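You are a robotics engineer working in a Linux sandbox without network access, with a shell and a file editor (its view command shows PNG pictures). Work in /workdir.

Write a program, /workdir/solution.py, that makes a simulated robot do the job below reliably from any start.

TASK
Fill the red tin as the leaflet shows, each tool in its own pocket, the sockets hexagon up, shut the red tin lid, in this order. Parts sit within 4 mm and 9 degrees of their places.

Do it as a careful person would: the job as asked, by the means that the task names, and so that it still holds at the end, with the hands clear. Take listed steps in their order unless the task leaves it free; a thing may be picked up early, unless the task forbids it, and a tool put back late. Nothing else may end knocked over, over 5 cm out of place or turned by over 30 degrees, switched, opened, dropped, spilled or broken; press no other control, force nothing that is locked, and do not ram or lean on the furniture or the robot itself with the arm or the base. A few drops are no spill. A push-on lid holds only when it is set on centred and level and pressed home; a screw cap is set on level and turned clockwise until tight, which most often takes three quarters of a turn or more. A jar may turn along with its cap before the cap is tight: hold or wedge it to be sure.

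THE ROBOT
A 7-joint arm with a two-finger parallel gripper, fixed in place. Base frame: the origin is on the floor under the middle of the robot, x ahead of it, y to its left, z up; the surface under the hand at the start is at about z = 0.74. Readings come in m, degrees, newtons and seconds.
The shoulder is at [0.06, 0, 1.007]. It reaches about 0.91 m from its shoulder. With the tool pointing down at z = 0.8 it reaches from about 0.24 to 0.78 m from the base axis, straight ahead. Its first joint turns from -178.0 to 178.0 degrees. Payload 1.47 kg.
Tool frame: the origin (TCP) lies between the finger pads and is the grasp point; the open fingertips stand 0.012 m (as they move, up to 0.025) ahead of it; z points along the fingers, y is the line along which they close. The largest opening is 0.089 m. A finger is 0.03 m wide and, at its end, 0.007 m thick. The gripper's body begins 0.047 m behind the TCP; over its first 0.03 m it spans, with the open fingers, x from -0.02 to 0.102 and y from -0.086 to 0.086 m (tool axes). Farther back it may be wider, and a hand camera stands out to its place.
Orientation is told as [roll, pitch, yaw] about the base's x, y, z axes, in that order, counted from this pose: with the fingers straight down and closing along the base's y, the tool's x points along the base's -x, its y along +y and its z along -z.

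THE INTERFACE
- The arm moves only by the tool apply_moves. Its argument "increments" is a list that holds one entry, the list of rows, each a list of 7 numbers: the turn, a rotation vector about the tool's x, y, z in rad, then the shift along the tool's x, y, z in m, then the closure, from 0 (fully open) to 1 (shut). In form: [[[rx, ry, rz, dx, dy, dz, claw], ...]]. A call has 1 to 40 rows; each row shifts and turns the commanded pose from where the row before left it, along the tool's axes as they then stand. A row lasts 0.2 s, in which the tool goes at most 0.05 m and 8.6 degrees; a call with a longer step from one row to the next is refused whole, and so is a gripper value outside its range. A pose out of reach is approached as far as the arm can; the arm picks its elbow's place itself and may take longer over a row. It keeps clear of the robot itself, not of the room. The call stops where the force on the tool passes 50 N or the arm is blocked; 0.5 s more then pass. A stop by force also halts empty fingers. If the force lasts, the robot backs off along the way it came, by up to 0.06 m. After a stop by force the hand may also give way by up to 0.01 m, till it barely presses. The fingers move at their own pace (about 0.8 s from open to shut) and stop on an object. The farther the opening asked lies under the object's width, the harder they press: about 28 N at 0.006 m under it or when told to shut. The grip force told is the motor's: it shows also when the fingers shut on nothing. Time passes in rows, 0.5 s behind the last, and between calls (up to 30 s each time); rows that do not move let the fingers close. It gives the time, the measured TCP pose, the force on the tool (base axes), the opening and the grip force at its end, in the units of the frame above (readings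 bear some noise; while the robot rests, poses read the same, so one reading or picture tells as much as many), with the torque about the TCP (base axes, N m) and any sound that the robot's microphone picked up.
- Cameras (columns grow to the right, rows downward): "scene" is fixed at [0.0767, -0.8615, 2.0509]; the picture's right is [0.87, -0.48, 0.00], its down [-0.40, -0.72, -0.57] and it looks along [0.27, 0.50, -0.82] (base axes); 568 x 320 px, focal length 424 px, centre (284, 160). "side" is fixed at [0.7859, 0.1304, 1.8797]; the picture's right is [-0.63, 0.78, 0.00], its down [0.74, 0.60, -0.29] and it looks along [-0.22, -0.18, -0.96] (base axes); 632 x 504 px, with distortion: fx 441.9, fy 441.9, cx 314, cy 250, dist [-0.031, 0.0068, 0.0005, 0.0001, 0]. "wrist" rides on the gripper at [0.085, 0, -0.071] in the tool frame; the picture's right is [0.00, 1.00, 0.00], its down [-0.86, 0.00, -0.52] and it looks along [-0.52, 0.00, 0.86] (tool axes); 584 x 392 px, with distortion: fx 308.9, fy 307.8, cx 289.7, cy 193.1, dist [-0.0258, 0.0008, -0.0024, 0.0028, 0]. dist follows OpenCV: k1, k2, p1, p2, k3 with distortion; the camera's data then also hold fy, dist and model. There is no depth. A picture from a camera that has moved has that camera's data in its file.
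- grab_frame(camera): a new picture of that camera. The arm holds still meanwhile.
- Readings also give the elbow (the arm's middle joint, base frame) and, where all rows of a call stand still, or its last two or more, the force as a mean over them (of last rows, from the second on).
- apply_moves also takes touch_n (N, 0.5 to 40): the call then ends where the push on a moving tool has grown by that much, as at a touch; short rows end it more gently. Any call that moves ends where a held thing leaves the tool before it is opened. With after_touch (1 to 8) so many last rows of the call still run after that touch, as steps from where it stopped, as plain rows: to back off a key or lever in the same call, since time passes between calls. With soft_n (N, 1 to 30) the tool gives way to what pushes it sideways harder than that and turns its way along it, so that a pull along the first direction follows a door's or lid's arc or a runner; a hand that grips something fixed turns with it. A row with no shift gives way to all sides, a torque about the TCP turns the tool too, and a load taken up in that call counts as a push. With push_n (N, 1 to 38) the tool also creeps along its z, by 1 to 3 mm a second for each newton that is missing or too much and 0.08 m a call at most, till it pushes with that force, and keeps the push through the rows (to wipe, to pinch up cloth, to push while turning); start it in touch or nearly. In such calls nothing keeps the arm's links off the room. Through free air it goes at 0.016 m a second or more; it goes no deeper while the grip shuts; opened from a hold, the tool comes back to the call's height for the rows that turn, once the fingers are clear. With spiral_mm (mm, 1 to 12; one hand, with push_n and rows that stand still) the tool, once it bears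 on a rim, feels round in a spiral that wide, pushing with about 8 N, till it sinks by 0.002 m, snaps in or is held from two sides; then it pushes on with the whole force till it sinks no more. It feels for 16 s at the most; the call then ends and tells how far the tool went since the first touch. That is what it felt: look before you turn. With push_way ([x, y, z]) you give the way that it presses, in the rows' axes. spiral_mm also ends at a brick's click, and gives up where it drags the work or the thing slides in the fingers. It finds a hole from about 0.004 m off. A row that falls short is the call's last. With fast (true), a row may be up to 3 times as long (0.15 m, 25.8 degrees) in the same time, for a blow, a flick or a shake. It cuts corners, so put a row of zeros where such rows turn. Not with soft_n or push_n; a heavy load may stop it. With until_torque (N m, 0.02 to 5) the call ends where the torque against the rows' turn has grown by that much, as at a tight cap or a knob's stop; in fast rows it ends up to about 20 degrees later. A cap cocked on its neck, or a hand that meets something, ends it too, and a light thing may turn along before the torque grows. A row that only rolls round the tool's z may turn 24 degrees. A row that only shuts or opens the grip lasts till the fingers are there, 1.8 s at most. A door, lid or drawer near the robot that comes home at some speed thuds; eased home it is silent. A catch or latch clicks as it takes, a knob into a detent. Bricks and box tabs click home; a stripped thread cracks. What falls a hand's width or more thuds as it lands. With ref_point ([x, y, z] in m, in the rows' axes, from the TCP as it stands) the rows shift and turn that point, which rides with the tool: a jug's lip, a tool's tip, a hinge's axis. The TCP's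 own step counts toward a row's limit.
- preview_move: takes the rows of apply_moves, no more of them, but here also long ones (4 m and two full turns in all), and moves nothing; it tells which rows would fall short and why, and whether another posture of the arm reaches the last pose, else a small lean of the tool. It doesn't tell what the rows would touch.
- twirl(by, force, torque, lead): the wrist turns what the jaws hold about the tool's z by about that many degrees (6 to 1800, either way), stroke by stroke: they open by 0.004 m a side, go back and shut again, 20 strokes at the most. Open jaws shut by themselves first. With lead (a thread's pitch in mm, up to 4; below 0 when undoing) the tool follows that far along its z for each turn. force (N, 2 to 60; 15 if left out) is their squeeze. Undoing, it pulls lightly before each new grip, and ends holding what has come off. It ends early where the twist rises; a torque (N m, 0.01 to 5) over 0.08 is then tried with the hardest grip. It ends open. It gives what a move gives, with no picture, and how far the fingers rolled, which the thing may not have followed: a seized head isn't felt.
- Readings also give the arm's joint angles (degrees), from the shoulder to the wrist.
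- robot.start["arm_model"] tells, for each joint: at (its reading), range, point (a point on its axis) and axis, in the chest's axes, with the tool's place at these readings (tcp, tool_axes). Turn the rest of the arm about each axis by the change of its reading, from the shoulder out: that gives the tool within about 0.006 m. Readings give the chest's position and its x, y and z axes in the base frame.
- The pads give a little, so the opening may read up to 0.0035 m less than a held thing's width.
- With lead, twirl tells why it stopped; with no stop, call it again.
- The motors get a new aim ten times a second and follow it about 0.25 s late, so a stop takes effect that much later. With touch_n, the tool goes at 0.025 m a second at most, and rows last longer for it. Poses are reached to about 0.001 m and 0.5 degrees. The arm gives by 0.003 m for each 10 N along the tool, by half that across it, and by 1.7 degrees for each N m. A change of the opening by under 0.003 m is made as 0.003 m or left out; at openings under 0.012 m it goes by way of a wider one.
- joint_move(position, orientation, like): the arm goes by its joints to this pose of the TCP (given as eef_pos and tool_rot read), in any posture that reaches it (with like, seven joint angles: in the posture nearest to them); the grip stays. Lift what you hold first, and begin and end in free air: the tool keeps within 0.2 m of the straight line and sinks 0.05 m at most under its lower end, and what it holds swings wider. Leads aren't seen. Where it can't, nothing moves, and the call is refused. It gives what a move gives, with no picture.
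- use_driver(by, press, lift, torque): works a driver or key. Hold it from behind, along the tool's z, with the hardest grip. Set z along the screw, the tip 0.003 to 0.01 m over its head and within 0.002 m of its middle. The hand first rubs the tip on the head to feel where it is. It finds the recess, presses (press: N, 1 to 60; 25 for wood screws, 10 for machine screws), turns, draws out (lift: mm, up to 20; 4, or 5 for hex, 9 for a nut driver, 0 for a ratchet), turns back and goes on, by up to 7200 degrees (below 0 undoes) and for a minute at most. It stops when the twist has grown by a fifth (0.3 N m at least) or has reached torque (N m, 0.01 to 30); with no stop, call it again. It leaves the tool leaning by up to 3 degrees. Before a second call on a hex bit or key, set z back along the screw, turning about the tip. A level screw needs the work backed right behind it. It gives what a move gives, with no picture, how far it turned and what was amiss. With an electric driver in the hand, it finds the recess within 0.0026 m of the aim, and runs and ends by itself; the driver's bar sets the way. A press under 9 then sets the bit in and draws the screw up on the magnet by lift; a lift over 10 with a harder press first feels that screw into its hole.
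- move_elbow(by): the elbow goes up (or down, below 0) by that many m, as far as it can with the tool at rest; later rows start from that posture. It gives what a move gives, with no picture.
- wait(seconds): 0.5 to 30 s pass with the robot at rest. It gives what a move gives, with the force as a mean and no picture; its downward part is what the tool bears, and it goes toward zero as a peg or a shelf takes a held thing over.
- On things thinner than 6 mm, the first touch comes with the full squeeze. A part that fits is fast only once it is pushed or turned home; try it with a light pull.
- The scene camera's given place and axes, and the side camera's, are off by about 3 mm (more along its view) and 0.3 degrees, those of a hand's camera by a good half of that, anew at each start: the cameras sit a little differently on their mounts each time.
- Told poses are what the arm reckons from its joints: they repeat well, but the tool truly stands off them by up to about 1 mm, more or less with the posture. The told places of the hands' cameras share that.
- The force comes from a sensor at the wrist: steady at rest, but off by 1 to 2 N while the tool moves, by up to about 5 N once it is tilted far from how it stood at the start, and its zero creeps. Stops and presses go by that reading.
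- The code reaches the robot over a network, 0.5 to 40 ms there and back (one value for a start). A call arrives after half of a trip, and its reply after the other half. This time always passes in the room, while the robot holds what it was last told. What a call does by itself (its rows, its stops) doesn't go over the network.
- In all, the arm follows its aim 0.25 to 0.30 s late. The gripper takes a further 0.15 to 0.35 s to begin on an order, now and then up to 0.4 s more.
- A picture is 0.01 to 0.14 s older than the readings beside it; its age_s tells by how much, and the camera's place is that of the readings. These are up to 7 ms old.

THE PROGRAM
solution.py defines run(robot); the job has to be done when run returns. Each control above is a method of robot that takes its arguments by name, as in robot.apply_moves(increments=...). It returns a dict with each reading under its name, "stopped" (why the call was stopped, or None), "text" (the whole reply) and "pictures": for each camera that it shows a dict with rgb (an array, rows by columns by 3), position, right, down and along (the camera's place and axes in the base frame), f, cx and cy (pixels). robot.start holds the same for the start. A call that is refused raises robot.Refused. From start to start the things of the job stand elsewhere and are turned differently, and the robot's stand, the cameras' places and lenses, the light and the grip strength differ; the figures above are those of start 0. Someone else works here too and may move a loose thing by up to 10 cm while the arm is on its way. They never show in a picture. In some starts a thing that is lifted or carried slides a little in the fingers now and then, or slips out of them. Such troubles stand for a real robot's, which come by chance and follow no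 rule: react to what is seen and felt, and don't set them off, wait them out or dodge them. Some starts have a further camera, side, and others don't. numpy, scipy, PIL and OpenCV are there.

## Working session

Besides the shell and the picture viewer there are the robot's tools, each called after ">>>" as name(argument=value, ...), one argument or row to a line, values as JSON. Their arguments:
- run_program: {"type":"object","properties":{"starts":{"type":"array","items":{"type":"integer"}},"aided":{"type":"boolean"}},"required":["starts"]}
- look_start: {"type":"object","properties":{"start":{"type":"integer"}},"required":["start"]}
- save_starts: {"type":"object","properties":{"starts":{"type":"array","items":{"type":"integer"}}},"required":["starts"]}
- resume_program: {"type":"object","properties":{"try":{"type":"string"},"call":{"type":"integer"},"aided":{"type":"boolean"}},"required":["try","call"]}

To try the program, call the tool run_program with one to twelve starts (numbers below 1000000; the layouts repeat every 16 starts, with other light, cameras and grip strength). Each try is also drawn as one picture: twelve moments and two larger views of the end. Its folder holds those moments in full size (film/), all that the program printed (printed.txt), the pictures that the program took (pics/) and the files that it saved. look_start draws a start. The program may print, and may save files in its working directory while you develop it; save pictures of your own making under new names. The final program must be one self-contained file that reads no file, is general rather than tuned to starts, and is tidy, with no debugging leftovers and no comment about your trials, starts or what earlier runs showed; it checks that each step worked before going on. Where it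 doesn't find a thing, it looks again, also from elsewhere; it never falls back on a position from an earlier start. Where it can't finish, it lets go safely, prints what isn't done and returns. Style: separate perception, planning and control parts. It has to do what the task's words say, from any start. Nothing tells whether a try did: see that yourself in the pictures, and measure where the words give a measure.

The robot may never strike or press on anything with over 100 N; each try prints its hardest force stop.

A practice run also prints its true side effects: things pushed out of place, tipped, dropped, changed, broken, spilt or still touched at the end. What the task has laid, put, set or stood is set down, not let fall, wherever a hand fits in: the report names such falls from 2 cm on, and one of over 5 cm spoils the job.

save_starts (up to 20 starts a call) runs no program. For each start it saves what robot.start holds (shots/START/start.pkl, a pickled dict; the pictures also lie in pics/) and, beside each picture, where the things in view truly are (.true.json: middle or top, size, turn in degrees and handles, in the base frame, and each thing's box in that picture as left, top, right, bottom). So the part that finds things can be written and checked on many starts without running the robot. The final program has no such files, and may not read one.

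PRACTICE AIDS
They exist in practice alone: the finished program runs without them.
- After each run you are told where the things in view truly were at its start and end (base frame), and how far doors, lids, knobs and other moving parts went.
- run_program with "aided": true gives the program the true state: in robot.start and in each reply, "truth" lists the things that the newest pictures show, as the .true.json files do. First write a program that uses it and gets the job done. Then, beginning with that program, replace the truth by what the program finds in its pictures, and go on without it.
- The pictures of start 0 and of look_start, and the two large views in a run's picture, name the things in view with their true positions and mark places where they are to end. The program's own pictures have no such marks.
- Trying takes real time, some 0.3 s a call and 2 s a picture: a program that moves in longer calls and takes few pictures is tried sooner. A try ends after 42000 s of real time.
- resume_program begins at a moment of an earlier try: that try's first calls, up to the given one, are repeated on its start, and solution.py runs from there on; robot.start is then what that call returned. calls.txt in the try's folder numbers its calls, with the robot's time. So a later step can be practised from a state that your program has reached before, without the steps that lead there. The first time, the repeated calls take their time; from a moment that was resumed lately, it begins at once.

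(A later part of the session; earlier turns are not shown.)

```bash
cd /workdir && cat src/e_parts* src/f_details*
```

```text
# ======================================================================================
# Perception: finding and measuring the tools
# ======================================================================================

EVEN_ODDS = 0.42        # evidence above this speaks for a tool, below it against
STAND_INS = [SOCKETS[0], SOCKETS[1], SOCKETS[3], SOCKETS[7], BITS[0]]


@cache
def skin(kind, standing):
    """Patches of a tool's surface in its own frame: place, normal, area, evidence layer, and whether it mirrors."""
    patches = []

    def add_disc(centre, frame, radius, layer, mirror):
        for share, count in ((0.28, 5), (0.66, 10), (0.89, 14)):
            for way in circle(count) @ frame.T:
                patches.append([*(centre + share * radius * way), *frame[:, 2], np.pi * radius ** 2 / 29, layer, mirror])

    for index, (start, end, radius) in enumerate(kind.body):
        painted = kind.family == "bit" and index == 0
        start += kind.sink if painted and standing else 0
        count = int(np.ceil((end - start) / (4 * MM if kind.half_length > 0.05 else 2.5 * MM)))
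        for along, (y, z, _) in product(start + (np.arange(count) + 0.5) / count * (end - start), circle(20)):
            area = (end - start) / count * 2 * np.pi * radius / 20
            patches.append([along, radius * y, radius * z, 0, y, z, area, BRIGHT, not painted])
    if kind.head:
        place, radius, half = kind.head
        add_disc(np.array([place, 0, half]), np.eye(3), radius - 1.5 * MM, ANY, False)
    elif standing:
        add_disc(np.array([kind.half_length, 0, 0]), turn((0, 1, 0), 90), kind.body[-1, 2], ANY, False)
    patches = np.array(patches, float)
    return patches[:, :3], patches[:, 3:6], patches[:, 6] / MM ** 2, patches[:, 7].astype(int), patches[:, 8] > 0


def telling_patches(part, eye):
    """The patches that stand out when seen from a point: their places, apparent areas in mm2, and layers.

    Chrome stands out only where it mirrors what is above; elsewhere it takes on the look of the ground.
    """
    places, normals, areas, layers, mirror = skin(part.kind, part.standing)
    sight = unit(part.pose.local(eye) - places)
    facing = dot(sight, normals)
    upward = (2 * facing[:, None] * normals - sight) @ part.pose.R[2]
    areas = areas * np.maximum(facing, 0) * np.where(mirror, np.clip(0.5 + 1.5 * upward, 0, 1), 1)
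    telling = areas >= 0.03 * areas.max()
    return places[telling], areas[telling], layers[telling]


def support(evidences, part, changes):
    """For small changes of a part's pose (shift, yaw, pitch): the area that stands out, and the area in sight."""
    turns = Rotation.from_rotvec(np.outer(changes[:, 3], UP) + np.outer(changes[:, 4], part.pose.y)).as_matrix()
    middle, (outstanding, in_sight) = changed(part, changes.mean(axis=0)), np.zeros((2, len(changes)))
    for evidence in evidences:
        places, areas, layers = telling_patches(middle, evidence.view.camera.p)
        points = part.pose.p + changes[:, None, :3] + (places @ part.pose.R.T) @ turns.transpose(0, 2, 1)
        found = evidence.view.at(evidence.maps, points)
        outstanding += np.where(layers == ANY, found[..., ANY], found[..., BRIGHT]) @ areas
        in_sight += found[..., KNOWN] @ areas
    return outstanding, in_sight


def unrest(part, changes, bench):
    """For small changes of a lying part's pose: a penalty for reaching into the ground, and a slight one for height."""
    along = np.concatenate([np.linspace(start, end, 5) for start, end, _ in part.kind.body])
    axes = part.pose.x + np.cross(np.outer(changes[:, 3], UP) + np.outer(changes[:, 4], part.pose.y), part.pose.x)
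    places = part.pose.p + changes[:, None, :3] + along[:, None] * axes[:, None]
    sunk = (bench.floor(places, foam=TROUGH_W) + np.repeat(part.kind.body[:, 2], 5) - places[..., 2]).max(axis=1) / MM
    return 0.03 * np.maximum(sunk - 0.3, 0) ** 2 + 0.002 * changes[:, 2] / MM


def changed(part, change):
    rotation = Rotation.from_rotvec(change[3] * UP + change[4] * part.pose.y).as_matrix()
    return Part(part.kind, Pose.along(part.pose.p + change[:3], rotation @ part.pose.x))


@dataclass(frozen=True, eq=False)
class Match:
    """How well the pictures bear out a part."""
    part: Part
    score: float        # mm2 that speak for it less those against, over all views
    quality: float      # the share of it that stands out
    views: float        # how many whole views of it that amounts to

    @staticmethod
    def of(evidences, part):
        (outstanding,), (in_sight,) = support(evidences, part, np.zeros((1, 5)))
        whole = telling_patches(part, part.pose.p + UP)[1].sum()
        return Match(part, outstanding - EVEN_ODDS * in_sight, outstanding / max(in_sight, 1), in_sight / max(whole, 1))


def climb(rate, spread, rounds=10):
    """The change that a function of many changes rates highest, by a narrowing random search around none."""
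    chance, best = np.random.default_rng(0), np.zeros(len(spread))
    for _ in range(rounds):
        steps = chance.normal(size=(8 * np.count_nonzero(spread), len(spread))) * spread
        steps = np.vstack([steps, -steps])
        good = steps[np.argsort(-rate(best + steps))[:len(steps) // 5]]
        best, spread = best + good.mean(axis=0), 0.4 * spread + 0.6 * np.sqrt(np.mean(good ** 2, axis=0))
    return best


def fit_part(evidences, bench, part, spread, rounds=10):
    """The pose near the given one that the evidence bears out best; standing parts keep their height."""
    evidences = [evidence for evidence in evidences if evidence.sees(part.pose.p)]
    lever = max(part.kind.half_length, 0.02)

    def rate(changes):
        outstanding, in_sight = support(evidences, part, changes)
        return outstanding - EVEN_ODDS * in_sight - (0 if part.standing else in_sight.mean() * unrest(part, changes, bench))

    freedom = np.array([1, 1, 0, 0, 0] if part.standing else [1, 1, 0.7, 1.3 / lever, 0.7 / lever])
    return Match.of(evidences, changed(part, climb(rate, spread * freedom, rounds)))


def footprint(part, step):
    """What stands out of a part seen from above, as a grid of areas around its middle."""
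    places, areas, _ = telling_patches(part, part.pose.p + UP)
    reach = int(part.kind.half_length / step) + 3
    cells = np.round((places @ part.pose.R.T)[:, :2] / step).astype(int) + reach
    grid = np.zeros((2 * reach + 1,) * 2, np.float32)
    np.add.at(grid, tuple(cells.T), areas)
    return cv2.GaussianBlur(grid, (0, 0), 0.7)


def proposals(evidences, bench, window, kinds):
    """Rough poses of these kinds, standing or lying, wherever a window of the ground looks like them."""
    tin, step, margin = bench.tin, 2 * MM, max(kind.half_length for kind in kinds)
    ground = plane_grid(tin, *(window + (-margin, margin)), step)
    places = tin.local(ground)[..., :2]
    ground = ground + floor_level(places)[..., None] * UP
    inside = np.all((places >= window[:, 0]) & (places <= window[:, 1]), axis=-1)

    @cache
    def odds(height):
        layers = mean_evidence(evidences, ground + height * UP)
        return ((layers[..., ANY] + layers[..., BRIGHT]) / 2 - 0.3) * np.minimum(layers[..., KNOWN], 1)

    for kind, standing in product(kinds, (True, False)):
        if standing and not kind.upright:
            continue
        axes = [UP] if standing else circle(16 if kind.upright else 60)
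        height = (30 * MM if kind.family == "socket" else 22 * MM) if standing else (7 * MM if kind.family == "bit" else 17 * MM)
        scores = np.array([cv2.filter2D(odds(height), -1, footprint(Part(kind, Pose.along(np.zeros(3), axis)), step),
                                        borderType=cv2.BORDER_CONSTANT) for axis in axes])
        best = np.where(inside, scores.max(axis=0), 0)
        peaks = np.argwhere((best == ndimage.maximum_filter(best, 11)) & (best > 0.5))
        for row, column in sorted(peaks, key=lambda at: -best[tuple(at)])[:20 if kind.upright else 6]:
            axis, foot = tin.R @ axes[scores[:, row, column].argmax()], ground[row, column]
            if standing:
                yield from bench.stands(kind, foot)
            else:
                centre = foot + UP * (kind.radius if kind.upright else 10 * MM)
                yield from (Part(kind, Pose.along(centre, way * axis)) for way in ((1,) if kind.family == "socket" else (1, -1)))


def intersect(a, b):
    """Whether two parts would pass through each other."""
    axis = a.pose.point(np.outer(np.linspace(-1, 1, 15) * (a.kind.half_length - 3 * MM), (1, 0, 0)))
    return min(solid.distance(axis).min() for solid in part_solids(b)) < a.kind.body[:, 2].min() - 3 * MM


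def find_parts(evidences, bench, window, missing, others):
    """The loose tools in a window of the ground. Sockets and bits come as stand-ins of their family."""
    def merit(match):
        part = match.part
        in_rack = part.kind.family == "bit" and part.standing and any(rack.distance(part.pose.p) < 0.01 for rack in bench.racks)
        return match.score * (2.5 if in_rack else 1)

    families = {kind.family for kind in missing}
    kinds = [kind for kind in STAND_INS if kind.family in families]
    kinds += [kind for kind in missing if not kind.upright and all(other.kind is not kind for other in others)]
    evidences, found = [evidence.without(others) for evidence in evidences], []
    for group in ([k for k in kinds if k.half_length > 0.05], [k for k in kinds if k.half_length <= 0.05]):
        rough = proposals(evidences, bench, window, group) if group else ()
        for match in sorted((fit_part(evidences, bench, part, 3.5 * MM) for part in rough), key=merit, reverse=True):
            part = match.part
            if any(intersect(part, other) or (other.kind is part.kind and not part.kind.upright)
                   for other in [earlier.part for earlier in found] + list(others)):
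                continue
            match = Match.of(evidences, part)
            if match.quality > 0.48 and match.views > 0.6 and match.score > 8:
                found.append(match)
                evidences = [evidence.without([part]) for evidence in evidences]
    return found

# ======================================================================================
# Perception: which tool it is, and which way up
# ======================================================================================

SHANK_SHADE = np.array([-0.55, 0.15, 0.05])      # the tone of a bit's side less that of its ring


@dataclass(frozen=True)
class Rim:
    """The upper edge of a standing socket."""
    centre: np.ndarray
    axis: np.ndarray
    radius: float
    contrast: float = 0.0

    @staticmethod
    def of(socket):
        axis = socket.pose.x * np.sign(socket.pose.x[2])
        return Rim(socket.pose.p + socket.kind.half_length * axis, axis, socket.kind.radius)

    def socket(self):
        kind = min(SOCKETS, key=lambda kind: abs(kind.radius - 0.2 * MM - self.radius))
        return Part(kind, Pose.along(self.centre - kind.half_length * self.axis, self.axis))


def fit_rim(views, rim, shift, rise=0.0, tilt=0.0, grow=0.0):
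    """The circle near the given one that is brightest just inside and darkest just outside."""
    frame = Pose.along(rim.centre, rim.axis)
    ring = circle(48)[:, :2] @ frame.R[:, 1:].T

    def tilted(changes):
        return Rotation.from_rotvec(changes[:, 3:5] @ frame.R[:, 1:].T).as_matrix()

    def rate(changes):
        spokes, total, seen = ring @ tilted(changes).transpose(0, 2, 1), 0, 1e-3
        for view in views:
            band = max(0.9 * np.linalg.norm(view.camera.p - rim.centre) / view.focal[0], 0.4 * MM)
            inner, outer = (view.at(view.grey, rim.centre + changes[:, None, :3] + spokes * (rim.radius + changes[:, None, 5:] + side))
                            for side in (-band, band))
            clear = view.at(view.free, rim.centre + rim.radius * ring) > 0.5
            step = (inner - outer) / (inner + outer + 60)
            total, seen = total + (step / np.sqrt(np.abs(step) + 0.05)) @ clear, seen + clear.sum()
        return total / seen

    best = climb(rate, np.array([shift, shift, rise, np.radians(tilt), np.radians(tilt), grow]), rounds=14)[None]
    return Rim(rim.centre + best[0, :3], tilted(best)[0] @ rim.axis, rim.radius + best[0, 5], rate(best)[0])


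def find_rim(views, socket):
    """The rim of a socket that stands about there, upright unless it clearly leans or is raised."""
    rough = Rim.of(socket)
    upright = max((fit_rim(views, replace(rough, radius=rough.radius + more), 1.2 * MM, grow=0.8 * MM)
                   for more in (-1.5 * MM, 0, 1.5 * MM)), key=lambda rim: rim.contrast)
    leaning = max((fit_rim(views, replace(upright, centre=upright.centre + UP * rise), 1.2 * MM, 2 * MM, 10, 0.6 * MM)
                   for rise in (-4 * MM, 0, 4 * MM)), key=lambda rim: rim.contrast)
    if leaning.contrast < 1.25 * upright.contrast:
        return upright
    return leaning if angle_between(leaning.axis, UP) > 6 else replace(leaning, axis=UP)


def ring_size(view, rim):
    """The diameter of the bright ring on a socket's top, and the weight that this reading deserves.

    The ring is hard to measure where it mirrors the dark hand.
    """
    step = 0.1 * MM
    spokes = circle(48)[:, :2] @ Pose.along(rim.centre, rim.axis).R[:, 1:].T
    spokes = spokes[view.at(view.free, rim.centre + rim.radius * spokes) > 0.5]
    if len(spokes) < 16:
        return 2 * rim.radius - 2 * MM, (3 * MM) ** -2
    radii = rim.radius - 0.9 * MM + np.arange(-40, 41) * step
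    grey = view.at(view.grey, rim.centre + spokes[:, None] * radii[:, None])
    blur = 1.2 * np.linalg.norm(view.camera.p - rim.centre) / view.focal[0] / step
    ridge = -ndimage.gaussian_filter1d(grey, blur, axis=1, order=2) * blur ** 2
    peak = 27 + ridge.mean(axis=0)[27:54].argmax()
    clarity = np.percentile(ridge[:, peak] / (grey[:, peak] + 30), 25)
    return 2 * radii[peak], (0.15 * MM + 0.9 * MM * max(1 - clarity / 0.075, 0) ** 1.5) ** -2


def near_side(view, part, radius, along, around):
    """Points on the side of a part that faces the camera; rows go round it, columns along it."""
    facing = unit(part.pose.local(view.camera.p) * (0, 1, 1))
    spokes = np.outer(np.cos(np.radians(around)), facing) + np.outer(np.sin(np.radians(around)), np.cross(facing, (1, 0, 0)))
    return part.pose.point(radius * spokes[:, None] + np.outer(along, (1, 0, 0)))


def hexagon_ahead(views, socket):
    """Above zero if the socket's axis points to its hexagon: its number is printed on that half."""
    along, votes = np.arange(-13, 13.1, 0.25) * MM, []
    half = (along > 1.4 * MM) & (along < 7.6 * MM)
    for view in views:
        points = near_side(view, socket, socket.kind.radius - 0.3 * MM, along, np.linspace(-55, 55, 31))
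        if view.at(view.free, points).min() > 0.5 and 15 < angle_between(socket.pose.x, view.camera.p - socket.pose.p) < 165:
            detail = np.abs(ndimage.gaussian_filter1d(np.log(view.at(view.grey, points) + 25), 2.5, axis=1, order=1))
            votes.append(np.log((detail[:, half].mean() + 1e-3) / (detail[:, half[::-1]].mean() + 1e-3)))
    return np.mean(votes) if votes else 0.0


def shank_tint(views, bit):
    """The tone of a bit's painted shank."""
    tones = [view.at(view.tone, near_side(view, bit, 3.2 * MM, np.linspace(-2.5, 2.5, 5) * MM, np.linspace(-30, 30, 5)))
             for view in views]
    return np.median(np.reshape(tones, (-1, 3)), axis=0)


def tint_gap(a, b):
    return np.linalg.norm((a - b) / (0.8, 0.25, 0.1))


@dataclass(eq=False)
class Sighting:
    """A loose tool as last seen. A socket's size and a bit's colour are known only from a close look."""
    part: Part
    studied: bool = False
    out_of_reach: bool = False
    failed_grips: list = field(default_factory=list)
    rings: list = field(default_factory=list)       # readings of a socket's ring, with their weights
    tint: np.ndarray = None

    @property
    def given_up(self):
        return self.out_of_reach or len(self.failed_grips) >= 4

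    def misfit(self, kind, bench):
        """How unlike a kind of its family it is."""
        if kind.family == "bit":
            return tint_gap(self.tint, bench.tints[kind.colour] + SHANK_SHADE) ** 2
        if kind.family == "socket":
            sizes, weights = np.transpose(self.rings + [(self.part.kind.ring, (2.5 * MM) ** -2)])
            return np.sum(np.log1p((sizes - kind.ring) ** 2 * weights / 4))
        return float(self.part.kind is not kind)


def identify(sightings, kinds, bench):
    """The sighting for each kind, so that the whole family fits best."""
    misfits = np.array([[sighting.misfit(kind, bench) + 3 * sighting.given_up for sighting in sightings] for kind in kinds])
    return {kinds[row]: sightings[column] for row, column in zip(*linear_sum_assignment(misfits))}


def study(views, bench, place, missing, others):
    """The tool that close views show at about this place, or None."""
    evidences = [Evidence(view, bench) for view in views]
    found = find_parts(evidences, bench, bench.tin.local(place)[:2, None] + (-0.016, 0.016), missing, others)
    if not found:
        return None
    part = min(found, key=lambda match: np.linalg.norm((match.part.pose.p - place)[:2])).part
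    part = fit_part([evidence.without(others) for evidence in evidences], bench, part, 1.5 * MM).part
    if part.kind.family == "bit":
        return Sighting(part, studied=True, tint=shank_tint(views, part))
    if part.kind.family != "socket":
        return Sighting(part, studied=True)
    if not part.standing:
        return Sighting(part if hexagon_ahead(views, part) > 0 else part.reversed(), studied=True)
    rim = find_rim(views, part)
    if hexagon_ahead(views, rim.socket()) < -0.2:
        return Sighting(rim.socket().reversed(), studied=True)
    return Sighting(rim.socket(), studied=True, rings=[ring_size(view, rim) for view in views])


def confirm(view, bench, sighting, others):
    """Whether a last look before the grip still shows a tool in its place; a socket is measured once more."""
    part = sighting.part
    if part.kind.family == "socket" and not part.fallen:
        rim = fit_rim([view], Rim.of(part), 0.7 * MM, grow=0.3 * MM)
        shift = rim.centre - Rim.of(part).centre
        if rim.contrast > 0.15 and np.linalg.norm(shift) < 2.5 * MM:
            sighting.part = Part(part.kind, part.pose.moved(shift))
            sighting.rings.append(ring_size(view, rim))
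            return True
    match = Match.of([Evidence(view, bench).without(others)], part)
    return match.quality > 0.4 or match.views < 0.1


def in_its_seat(views, bench, kind, others):
    """Whether close views show this kind of tool where it belongs."""
    seated = Part(kind, bench.tin @ kind.seat)
    if kind.family == "bit":
        tint = shank_tint(views, seated)
        return tint_gap(tint, bench.tints[kind.colour] + SHANK_SHADE) < tint_gap(tint, bench.tints["hole"])
    if kind.family == "socket":
        rim = fit_rim(views, Rim.of(seated), 0.7 * MM, 1 * MM, grow=0.3 * MM)
        return rim.contrast > 0.15 and np.linalg.norm(rim.centre - Rim.of(seated).centre) < 3.5 * MM
    match = fit_part([Evidence(view, bench).without(others) for view in views], bench, seated, 2 * MM)
    return match.quality > 0.5 and match.part.at_home(bench.tin)


def lid_angle(view, tin):
    """The angle at which the lid best covers what is red in a view from above."""
    red = soft((view.tone[..., 1] / 2 - view.tone[..., 2] * 2) / 0.8) - 0.5

    def covered(angle):
        return np.sum((red * view.free)[view.shows(lid_solid(tin, angle))])

    rough = max(np.arange(0, LID_OPEN + 1, 5), key=covered)
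    return max(np.clip(rough + np.arange(-4, 5), 0, LID_OPEN), key=covered)
```

```bash
cd /workdir && cat src/p_planning*
```

```text
# ======================================================================================
# Planning: reach, clearance, grips and routes
# ======================================================================================

SHOULDER = np.array([0.06, 0.0, 1.007])
UPPER_ARM, FOREARM = np.array([0.0525, 0.293]), np.array([0.0775, 0.3425])     # offset, length
WRIST_OFFSET, WRIST_LENGTH, LONGEST_SPAN = 0.076, 0.247, 0.640
TRAVEL_W = 26 * MM          # hand and load travel above this level, over all that stands on the board
PICK_ROOM, RELEASE_ROOM = 12 * MM, 4 * MM      # how much wider than a part the fingers open
PICK_STYLES = ((PICK_ROOM, 0), (6 * MM, 0), (9 * MM, 7), (12 * MM, 14))     # room and twist, from plain to awkward
APPROACH, LIFT, ABOVE = 32 * MM, 30 * MM, 20 * MM      # straight stretches before and after a grip, and before a release


def posture(tools, spare=0.0):
    """For each tool pose: the joint angles with the elbow up, the wrist's place, and whether the arm gets there.

    `spare` keeps that many degrees more from the postures in which the arm would swing its elbow aside.
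    """
    p, R = np.array([t.p for t in tools]), np.array([t.R for t in tools])
    x, z = R[..., 0], R[..., 2]
    hub = p - WRIST_LENGTH * z - SHOULDER
    upper, fore, forearm = np.linalg.norm(UPPER_ARM), np.linalg.norm(FOREARM), unit(hub)
    for _ in range(6):
        side = unit(forearm - dot(forearm, z)[:, None] * z)
        wrist = hub - WRIST_OFFSET * side
        span, bearing = np.linalg.norm(wrist, axis=1), np.arctan2(wrist[:, 1], wrist[:, 0])
        lean = np.arccos(wrist[:, 2] / span)
        shoulder = lean - np.arccos(np.clip((upper ** 2 + span ** 2 - fore ** 2) / (2 * upper * span), -1, 1))
        slope = lean + np.arccos(np.clip((fore ** 2 + span ** 2 - upper ** 2) / (2 * fore * span), -1, 1))
        shoulder, slope = shoulder - np.arctan2(*UPPER_ARM), slope + np.arctan2(*FOREARM)
        forearm = np.column_stack([np.sin(slope) * np.cos(bearing), np.sin(slope) * np.sin(bearing), np.cos(slope)])
    across, bend = level_normal(wrist), unit(np.cross(forearm, z))
    joints = np.degrees(np.column_stack([
        bearing, shoulder, 0 * span, slope - shoulder,
        np.arctan2(dot(np.cross(across, bend), forearm), dot(across, bend)),
        np.arccos(dot(forearm, z)), np.arctan2(dot(np.cross(side, x), z), dot(side, x))]))
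    reached = ((span < LONGEST_SPAN) & (joints[:, 3] < 160 - spare) & (np.abs(joints[:, 4]) < 110 - spare)
               & (joints[:, 5] > 14 + spare) & (np.abs(joints[:, 6]) < 150))
    return joints, wrist + SHOULDER, reached


def yaw_within_limits(tool):
    """The tool's angles, with the yaw counted so that moving between two of them spares the last joint's stop."""
    yaw, pitch, roll = angles_of(tool.R)
    bearing = np.degrees(np.arctan2(tool.p[1], tool.p[0] - SHOULDER[0]))
    return np.array([bearing + (yaw - bearing) % 360, pitch, roll])


def between(start, end, step, degrees=7.0):
    """Poses on the way from start to end, the end included."""
    first, last = yaw_within_limits(start), yaw_within_limits(end)
    count = int(np.ceil(max(np.linalg.norm(end.p - start.p) / step, np.abs(last - first).sum() / degrees, 1)))
    return [Pose(start.p + share * (end.p - start.p), attitude(*(first + share * (last - first))))
            for share in np.arange(1, count + 1) / count]


def hand_balls(opening):
    """Balls (x, y, z, radius) in the tool's frame that make up the hand."""
    tip, gap = fingertip_reach(opening) / MM, opening / 2 / MM
    finger = [(x, y, 0, 0) for x in np.linspace(-15, 15, 7) for y in (0, 7)]
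    finger += [(x, 3.5, back, 3.7) for x in np.linspace(-11.5, 11.5, 5) for back in (4, 9)]
    finger += [(x, 6.5, back, 7) for x in (-8.5, 0, 8.5) for back in (17, 27)]
    finger += [(x, y, back, r) for x in (-6, 6) for y, back, r in ((12, 41, 13), (26, 61, 16))]
    balls = [(x, side * (gap + y), tip - back, r) for x, y, back, r in finger for side in (-1, 1)]
    balls += [(0, side * y, z, r) for side in (-1, 1) for y, z, r in ((gap / 2 + 30, -65, 22), (20, -100, 38))]
    balls += [(0, 0, -140, 42), (0, 0, -190, 42), (0, 0, -240, 48)]
    balls += [(91, 0, -81, 29), (62, 0, -118, 16)]
    return np.array(balls) * MM


def load_balls(held):
    """Balls in the tool's frame around a held part, whose pose is given in that frame."""
    balls = []
    for solid in part_solids(held):
        length, radius = solid.half[:2]
        inset = max(length - radius / 2, 0)
        for along in np.linspace(-inset, inset, int(length / 0.008) + 2):
            balls.append([*solid.frame.point((along, 0, 0)), radius])
    return np.array(balls)


class Scene:
    """What the hand has to keep clear of."""

    def __init__(self, tin, parts=(), fittings=(), lid_angle=LID_OPEN):
        self.tin = tin
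        (u0, u1, v0, v1), (u, v) = TROUGH, TIN_HALF
        self.floors = [Solid.between(tin, (-1, -1, TABLE_W - 0.1), (1, 1, TABLE_W)), board_solid(tin),
                       Solid.between(tin, (-u, -v, BOARD_W), (u, v, TROUGH_W))]
        self.floors += [Solid.between(tin, (a, c, BOARD_W), (b, d, 0))
                        for a, b, c, d in ((-u, u0, -v, v), (u1, u, -v, v), (-u, u, -v, v0), (-u, u, v1, v))]
        self.floors += [Solid.between(tin, (a, c, BOARD_W), (b, d, RIM_W)) for a, b, c, d in (
            (-u, 2 * MM - u, -v, v), (u - 2 * MM, u, -v, v), (-u, u, -v, 2 * MM - v), (-u, u, v - 2 * MM, v))]
        self.lid = lid_solid(tin, lid_angle)
        self.floors.append(Solid.between(tin, (u - 2 * MM, -v, BOARD_W), (u + 0.02, v, RIM_W + 1.5 * MM)))     # the hinge
        lid_face = Solid.between(lid_frame(tin, lid_angle), (-LID_LENGTH - 0.012, -v - 0.004, -2 * MM), (-0.015, v + 0.004, 0.026))
        self.tall = [lid_face, leaflet_solid(tin).grown(8 * MM),
                     Solid.between(tin, (-1, WALL_V, -1), (1, 1, 1)), Solid.between(tin, (WALL_U, -1, -1), (1, 1, 1))]
        self.things = [solid.grown(1.5 * MM) for solid in [s for part in parts for s in part_solids(part)] + list(fittings)]
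        self.travel_level = max([tin.p[2] + TRAVEL_W] + [solid.corners()[:, 2].max() + 2 * MM for solid in self.things])

    @staticmethod
    def gap(solids, tools, balls):
        """The least distance between the solids and the balls carried through these tool poses."""
        centres = np.concatenate([tool.point(balls[:, :3]) for tool in tools])
        radii = np.tile(balls[:, 3], len(tools))
        low, high, least = (centres - radii[:, None]).min(0), (centres + radii[:, None]).max(0), 0.02
        for solid in solids:
            extent = np.abs(solid.frame.R) @ solid.half + least
            if np.all(solid.frame.p - extent < high) and np.all(solid.frame.p + extent > low):
                least = min(least, (solid.distance(centres) - radii).min())
        return least

    def room(self, tools, opening):
        """The hand's distance from things in these poses; negative if it touches them or a floor."""
        balls = hand_balls(opening)
        if self.gap(self.floors, tools, balls) < 0.3 * MM:
            return -1.0
        return min(self.gap(self.things, tools, balls), 3 * self.gap(self.tall, tools, balls))

    def passable(self, tools, balls):
        _, wrists, reached = posture(tools)
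        wrist_balls = np.column_stack([wrists, np.full(len(wrists), 0.06)])
        return (reached.all() and self.gap(self.tall, tools, balls) > 3 * MM
                and self.gap(self.tall + self.things, [Pose(np.zeros(3), np.eye(3))], wrist_balls) > 0)

    def route(self, start, goal, opening, held=None):
        """Waypoints from start to goal: up, across as low as is safe, and down. None if there is no way."""
        balls = hand_balls(opening) if held is None else np.vstack([hand_balls(opening), load_balls(held)])
        turning = [start] + between(start, Pose(goal.p, goal.R), step=1.0, degrees=15)
        hang = max(-(balls[:, :3] @ tool.R[2] - balls[:, 3]).min() for tool in turning)
        lowest = self.travel_level + hang
        v_start, v_goal = self.tin.local([start.p, goal.p])[:, 1]

        def front(v, attitude_of):
            return Pose(self.tin.point((-0.05, np.clip(v, -0.3, 0.3), 0)), attitude_of.R)

        middle = (v_start + v_goal) / 2
        detours = ([], [front(middle, turning[len(turning) // 2])],
                   [front(v_start, start), front(v_goal, goal)],
                   [front(v_start, start), front(middle, start), front(middle, goal), front(v_goal, goal)])
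        for level, detour in product(lowest + np.array([0, 0.02, 0.05, 0.09, 0.13]), detours):
            ends = [Pose(np.r_[t.p[:2], max(t.p[2], level)], t.R) for t in (start, goal)]
            height = max(level, min(start.p[2], goal.p[2]))
            stops = [ends[0]] + [Pose(np.r_[t.p[:2], height], t.R) for t in detour] + [ends[1]]
            way = [tool for a, b in zip(stops, stops[1:]) for tool in between(a, b, 0.015, 10)]
            rises = between(start, ends[0], 0.02)[1:] + between(goal, ends[1], 0.02)
            if self.passable(way[1:] + rises, balls):
                return stops + [goal]
        return None

    def lookout(self, target, direction, distance, near):
        """A tool pose close to `near` whose camera sees the target from that direction, or None."""
        if self.lid.grown(12 * MM).met_by(target, direction[None])[0]:
            return None
        options = [attitude(yaw, pitch) for yaw in range(0, 360, 15) for pitch in (0, 10, 20, 30, 40, 50)]
        tools = [Pose(target + distance * direction - R @ CAMERA_MOUNT, R) for R in options]
        off_centre = angle_between(-direction @ np.array(options), unit(CAMERA_LOOKS + (0.08, 0, 0)))
        swing = np.array([np.abs(yaw_within_limits(t) - yaw_within_limits(near)).sum() for t in tools])
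        usable = posture(tools, spare=14)[2] & (off_centre < 24)
        ranked = sorted(np.flatnonzero(usable), key=lambda index: off_centre[index] + swing[index] / 5)
        return next((tools[index] for index in ranked if self.room([tools[index]], FULL_OPENING) > 8 * MM), None)

    def bare_places(self, part, axes):
        """Poses with these axes in which a part would rest on bare, level ground in easy reach, the nearest first."""
        spots = plane_grid(self.tin, (-0.23, 0.2), (-0.48, 0.5), 0.02).reshape(-1, 3)
        spots = spots[np.abs(np.linalg.norm(spots[:, :2] - SHOULDER[:2], axis=1) - 0.48) < 0.11]
        along = np.linspace(-1, 1, 7)[:, None, None] * part.kind.half_length * axes[0] * (1, 1, 0)
        levels = floor_level(self.tin.local(spots + along + 0.035 * circle(8)[:, None, None]))
        spots = spots + np.outer(levels[0, 0], UP)
        room = np.min([solid.distance(spots + along) for solid in self.things + self.tall + [tin_solid(self.tin)]], axis=(0, 1))
        spots, taken = spots[(room > 0.04) & (np.ptp(levels, axis=(0, 1)) == 0)], []
        for spot in spots[np.argsort(np.linalg.norm(spots - part.pose.p, axis=1))]:
            if len(taken) < 10 and all(np.linalg.norm(spot - other) > 0.05 for other in taken):
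                taken.append(spot)
                yield from (Pose.along(spot + UP * (part.kind.half_length if axis[2] > 0.8 else part.kind.radius), axis) for axis in axes)


@dataclass(frozen=True, eq=False)
class Hold:
    """The tool's pose in a part's frame, and the opening with which it holds the part."""
    tool: Pose
    width: float

    @staticmethod
    def askew(width, slant, along, beyond):
        """`slant` is 0 for fingers that come along the axis from its upper end, and +-90 from the side.

        The middle of the fingertips lies at `along` on the axis and `beyond` past it.
        """
        sin, cos = np.sin(np.radians(slant)), np.cos(np.radians(slant))
        axes = np.column_stack([(sin, 0, cos), (0, 1, 0), (-cos, 0, sin)])
        return Hold(Pose(np.array([along, 0, np.sign(slant) * beyond]) - fingertip_reach(width) * axes[:, 2], axes), width)


def corner_drop(slant):
    """How far a pad's corner leads its middle when the pad is that much askew."""
    return PAD_HALF * abs(np.sin(np.radians(slant)))


def end_holds(kind, buried, slants=(0, 6, 12, 18), beyonds=(0,)):
    """From above on a standing part, the pads' corners keeping clear of that much of its foot."""
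    foot, top = kind.body[0, :2]
    places = [(slant, foot + buried + above + corner_drop(slant), beyond)
              for beyond in beyonds for slant in slants for above in (3 * MM, 5 * MM, 9 * MM)]
    return [Hold.askew(kind.grip_width, side * slant, along, beyond) for slant, along, beyond in places
            if top - along > 0.17 * (top - foot) for side in ((-1, 1) if slant else (1,))]


def side_holds(kind, places):
    """From above on a lying part, at these places along it and at several depths."""
    depths = (kind.radius - 1.5 * MM,) if kind.upright else (5 * MM, 3.5 * MM, 2.4 * MM)
    holds = []
    for along, depth, lean, side in product(places, depths, (0, -6, 6, -12, 12, -22, 22), (-1, 1)):
        width = 2 * max(radius for start, end, radius in kind.body if start < along + PAD_HALF and end > along - PAD_HALF)
        if depth - corner_drop(lean) > (0 if kind.upright else 1.5 * MM):
            holds.append(Hold.askew(width, side * (90 + lean), along, depth - corner_drop(lean)))
    return holds


def leaning_holds(kind):
    """On a lying socket or bit from either end, the pads' lower corners reaching down to the floor."""
    return [Hold.askew(kind.grip_width, side * (90 - end * lean), kind.body[0, :2].mean() + end * (6 * MM - corner_drop(90 - lean)),
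                       kind.radius - 1.2 * MM - corner_drop(lean)) for lean in (14, 28, 42) for end in (1, -1) for side in (-1, 1)]


def lengthwise_holds(kind):
    """From above on a short lying part, with a finger at each of its ends."""
    width, axes = 2 * kind.half_length, attitude(90)
    return [Hold(Pose(np.array([0, aside, fingertip_reach(width) - depth]), axes @ turn(UP, yaw)), width)
            for aside in (0, -6 * MM, 6 * MM, -10 * MM, 10 * MM) for yaw in (0, 180)
            for depth in (kind.radius - 1.5 * MM, 3.5 * MM) if width + PICK_ROOM < FULL_OPENING]


def corner_holds(kind):
    """Askew, so that the pads clear the floor both when the part lies and when it stands."""
    slants = (-30, 30, -60, 60, -38, 38, -52, 52) if kind.family == "socket" else (-30, 30)
    return [Hold.askew(kind.grip_width, slant, 2 * MM - kind.half_length + corner_drop(slant),
                       kind.radius - 1.2 * MM - corner_drop(90 - slant)) for slant in slants]


@dataclass(frozen=True)
class Transfer:
    """Where the tool takes a part, where it leaves it, and where the part then is."""
    part: Part
    width: float
    opening: float
    pick: Pose
    place: Pose
    goal: Pose
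    to_seat: bool


def tool_options(scene, kind, pose, hold, room_wanted, steepest, twist=0):
    """The workable tool poses for one hold, spun about the part's axis, each with its cost.

    With a twist, the pads stand that much askew to the part and square it up as they close.
    """
    if abs(pose.x[2]) > 0.8:
        spins = np.arange(0, 360, 15) + angles_of(scene.tin.R @ FINGERS_DOWN)[0]
    else:
        spins = np.add.outer([0, 180], [0] if kind.head else [0, -5, 5, -10, 10, -17, 17, -25, 25]).ravel()
    pivot = np.array([hold.tool.point((0, 0, fingertip_reach(hold.width) - 7 * MM))[0], 0, 0])
    tools = [pose @ Pose(pivot, turn((1, 0, 0), spin) @ turn(UP, askew)) @ hold.tool.moved(-pivot)
             for spin in spins for askew in {twist, -twist}]
    options = []
    for tool, joints, reached in zip(tools, *posture(tools)[::2]):
        lean = angle_between(tool.z, -UP)
        if not reached or lean > steepest or scene.room([tool], hold.width) <= 0:
            continue
        way = [tool] + [tool.moved(share * APPROACH * back) for back in (-tool.z, UP) for share in (0.5, 1)]
        room = scene.room(way, hold.width + room_wanted) if posture(way + [tool.moved(UP * 0.05)])[2].all() else -1
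        if room > 0:
            strain = (max(abs(joints[6]) - 110, 0) + max(abs(joints[4]) - 70, 0) + max(30 - joints[5], 0)) / 10
            options.append((tool, lean / 3 + max(12 - room / MM, 0) + strain))
    return options


def find_transfer(scene, start, failed_grips, room, twist, part, holds, goals, steepest):
    """The best way to bring a part to the first goal that one of the holds can serve; with no goals, to its seat.

    A long tool may be left a few millimetres above its seat where the foam has no room for the fingers.
    """
    kind, to_seat = part.kind, goals is None
    drops = (0, 3 * MM, 5 * MM, 7 * MM) if to_seat and not kind.upright else (0,)
    picks = {hold: tool_options(scene, kind, part.pose, hold, room, steepest, twist) for hold in holds}
    picks = {hold: options for hold, options in picks.items() if options}

    @cache
    def approachable(pick, width):
        return scene.route(start, pick.moved(-pick.z * APPROACH), width + room) is not None

    def candidates(hold, goal):
        for drop in drops:
            places = tool_options(scene, kind, goal.moved(UP * drop), hold, RELEASE_ROOM, steepest)
            for pick, pick_cost in picks[hold]:
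                tried = sum(abs(pick.y @ grip.y) > 0.85 and pick.z @ grip.z > 0.98 for grip in failed_grips)
                pick_angles = yaw_within_limits(pick)
                for place, place_cost in places:
                    yaw, _, roll = np.abs(pick_angles - angles_at(place))
                    cost = holds.index(hold) / 8 + drop / MM + pick_cost + place_cost + roll / 3 + 15 * tried
                    yield (cost + yaw / (3 if kind.family == "bit" else 60),
                           Transfer(part, hold.width, hold.width + room, pick, place, goal.moved(UP * drop), to_seat))
            if places:
                return

    angles_at = cache(yaw_within_limits)
    for goal in () if not picks else [scene.tin @ kind.seat] if to_seat else goals:
        ranked = sorted((candidate for hold in picks for candidate in candidates(hold, goal)), key=lambda pair: pair[0])
        for transfer in islice((transfer for _, transfer in ranked if approachable(transfer.pick, transfer.width)), 12):
            held = gripped(kind, transfer.pick.inverse() @ part.pose)
            if scene.route(transfer.pick.moved(UP * LIFT), transfer.place.moved(UP * ABOVE), transfer.width, held):
                return transfer
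    return None


def plan_step(scene, start, part, failed_grips=()):
    """The next transfer for a part: into its seat if that can be done, else to a bare place where it is better off."""
    kind = part.kind
    standing = list(scene.bare_places(part, [UP]))
    lying = list(scene.bare_places(part, [scene.tin.y, -scene.tin.y]))
    loose = end_holds(kind, kind.sink if kind.family == "bit" else 7 * MM, (0, 10, 20, 30, 40), (0, -7 * MM))

    def can_be_stood(pose):
        return any(tool_options(scene, kind, pose, hold, PICK_ROOM, 65) for hold in corner_holds(kind))

    if not kind.upright:
        anywhere = [along for along in kind.grip_at + np.array([0, -10, 10, -20, 20, 30, 40]) * MM
                    if along < (kind.head[0] - kind.head[1] - PAD_HALF if kind.head else kind.half_length)]
        ways = [(part, side_holds(kind, [kind.grip_at]), None, 35), (part, side_holds(kind, anywhere), lying, 45),
                (part, lengthwise_holds(kind), lying, 45)]
    elif not part.fallen:
        ways = [(part, end_holds(kind, kind.sink), None, 40), (part, loose, standing, 45)]
    elif not part.standing:
        lying = list(filter(can_be_stood, lying))
        ways = [(part, corner_holds(kind), standing, 65), (part, side_holds(kind, [0, -8 * MM, 8 * MM]), lying, 45),
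                (part, leaning_holds(kind), lying, 50), (part, lengthwise_holds(kind), lying, 45)]
    else:
        lying = [pose for pose in lying if can_be_stood(Pose.along(pose.p, -pose.x))]
        ways = [(part.reversed(), corner_holds(kind), lying, 65), (part.reversed(), loose, standing, 45)]
    transfers = (find_transfer(scene, start, failed_grips, room, twist, *way)
                 for room, twist in PICK_STYLES if kind.upright or not twist for way in ways)
    return next(filter(None, transfers), None)


def gripped(kind, pose):
    """A part, given in the tool's frame, once the closing fingers have squared it up between them."""
    axis = pose.x * ((0, 1, 0) if abs(pose.x[1]) > 0.8 else (1, 0, 1))
    return Part(kind, Pose.along(pose.p * (1, 0, 1), axis))


def refuges(scene, tool, part, opening):
    """Tool poses, turned as now, that would set the held part on bare ground."""
    for goal in scene.bare_places(part, [UP if part.standing else part.pose.x]):
        place = tool.moved(goal.p - part.pose.p)
        if scene.route(tool, place.moved(UP * ABOVE), opening, Part(part.kind, tool.inverse() @ part.pose)):
            yield place


def search_offsets(kind, seat):
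    """Where to try for a pocket, one after the other: a spiral for round pockets, mostly along for long ones."""
    if kind.upright:
        return [0.5 * MM * np.sqrt(count) * turn(UP, 137.5 * count)[:, 0] for count in range(22)]
    steps = ((0, 0), (1.5, 0), (-1.5, 0), (0, 1), (0, -1), (3, 0), (-3, 0), (4.5, 0), (-4.5, 0))
    return [(along * seat.x + across * seat.y) * MM for along, across in steps]


def sight_lines(ahead, bearings, slope=0.65):
    """Directions to look from, in order of preference: at these bearings from a level direction, then steeper ones."""
    sides = [turn(UP, bearing) @ ahead for bearing in bearings]
    return [unit(UP + lean * side) for lean in (slope, slope / 2) for side in sides] + [UP]


def lid_swing(tin, start, end):
    """Tool poses that swing the lid by its tab, with one clear of it at either end, or None.

    The tab is held in that corner of the pads which points along the lid half way through the swing.
    """
    middle = (start + end) / 2
    pad_x, best_pitch = (-10.5 * MM, 129 - middle) if middle > 70 else (12 * MM, 43 - middle)
    steps = [(start, 0.03)] + [(angle, 0) for angle in np.linspace(start, end, int(abs(start - end) / 2.5) + 2)] + [(end, 0.03)]
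    for more in (0, -6, 6, -12, 12):
        axes = tin.R @ attitude(180, best_pitch + more)
        tools = [Pose(lid_frame(tin, angle).point(TAB - (out, 0, 0)) - axes @ (pad_x, 0, 21 * MM), axes) for angle, out in steps]
        if posture(tools)[2].all():
            return tools
    return None
```

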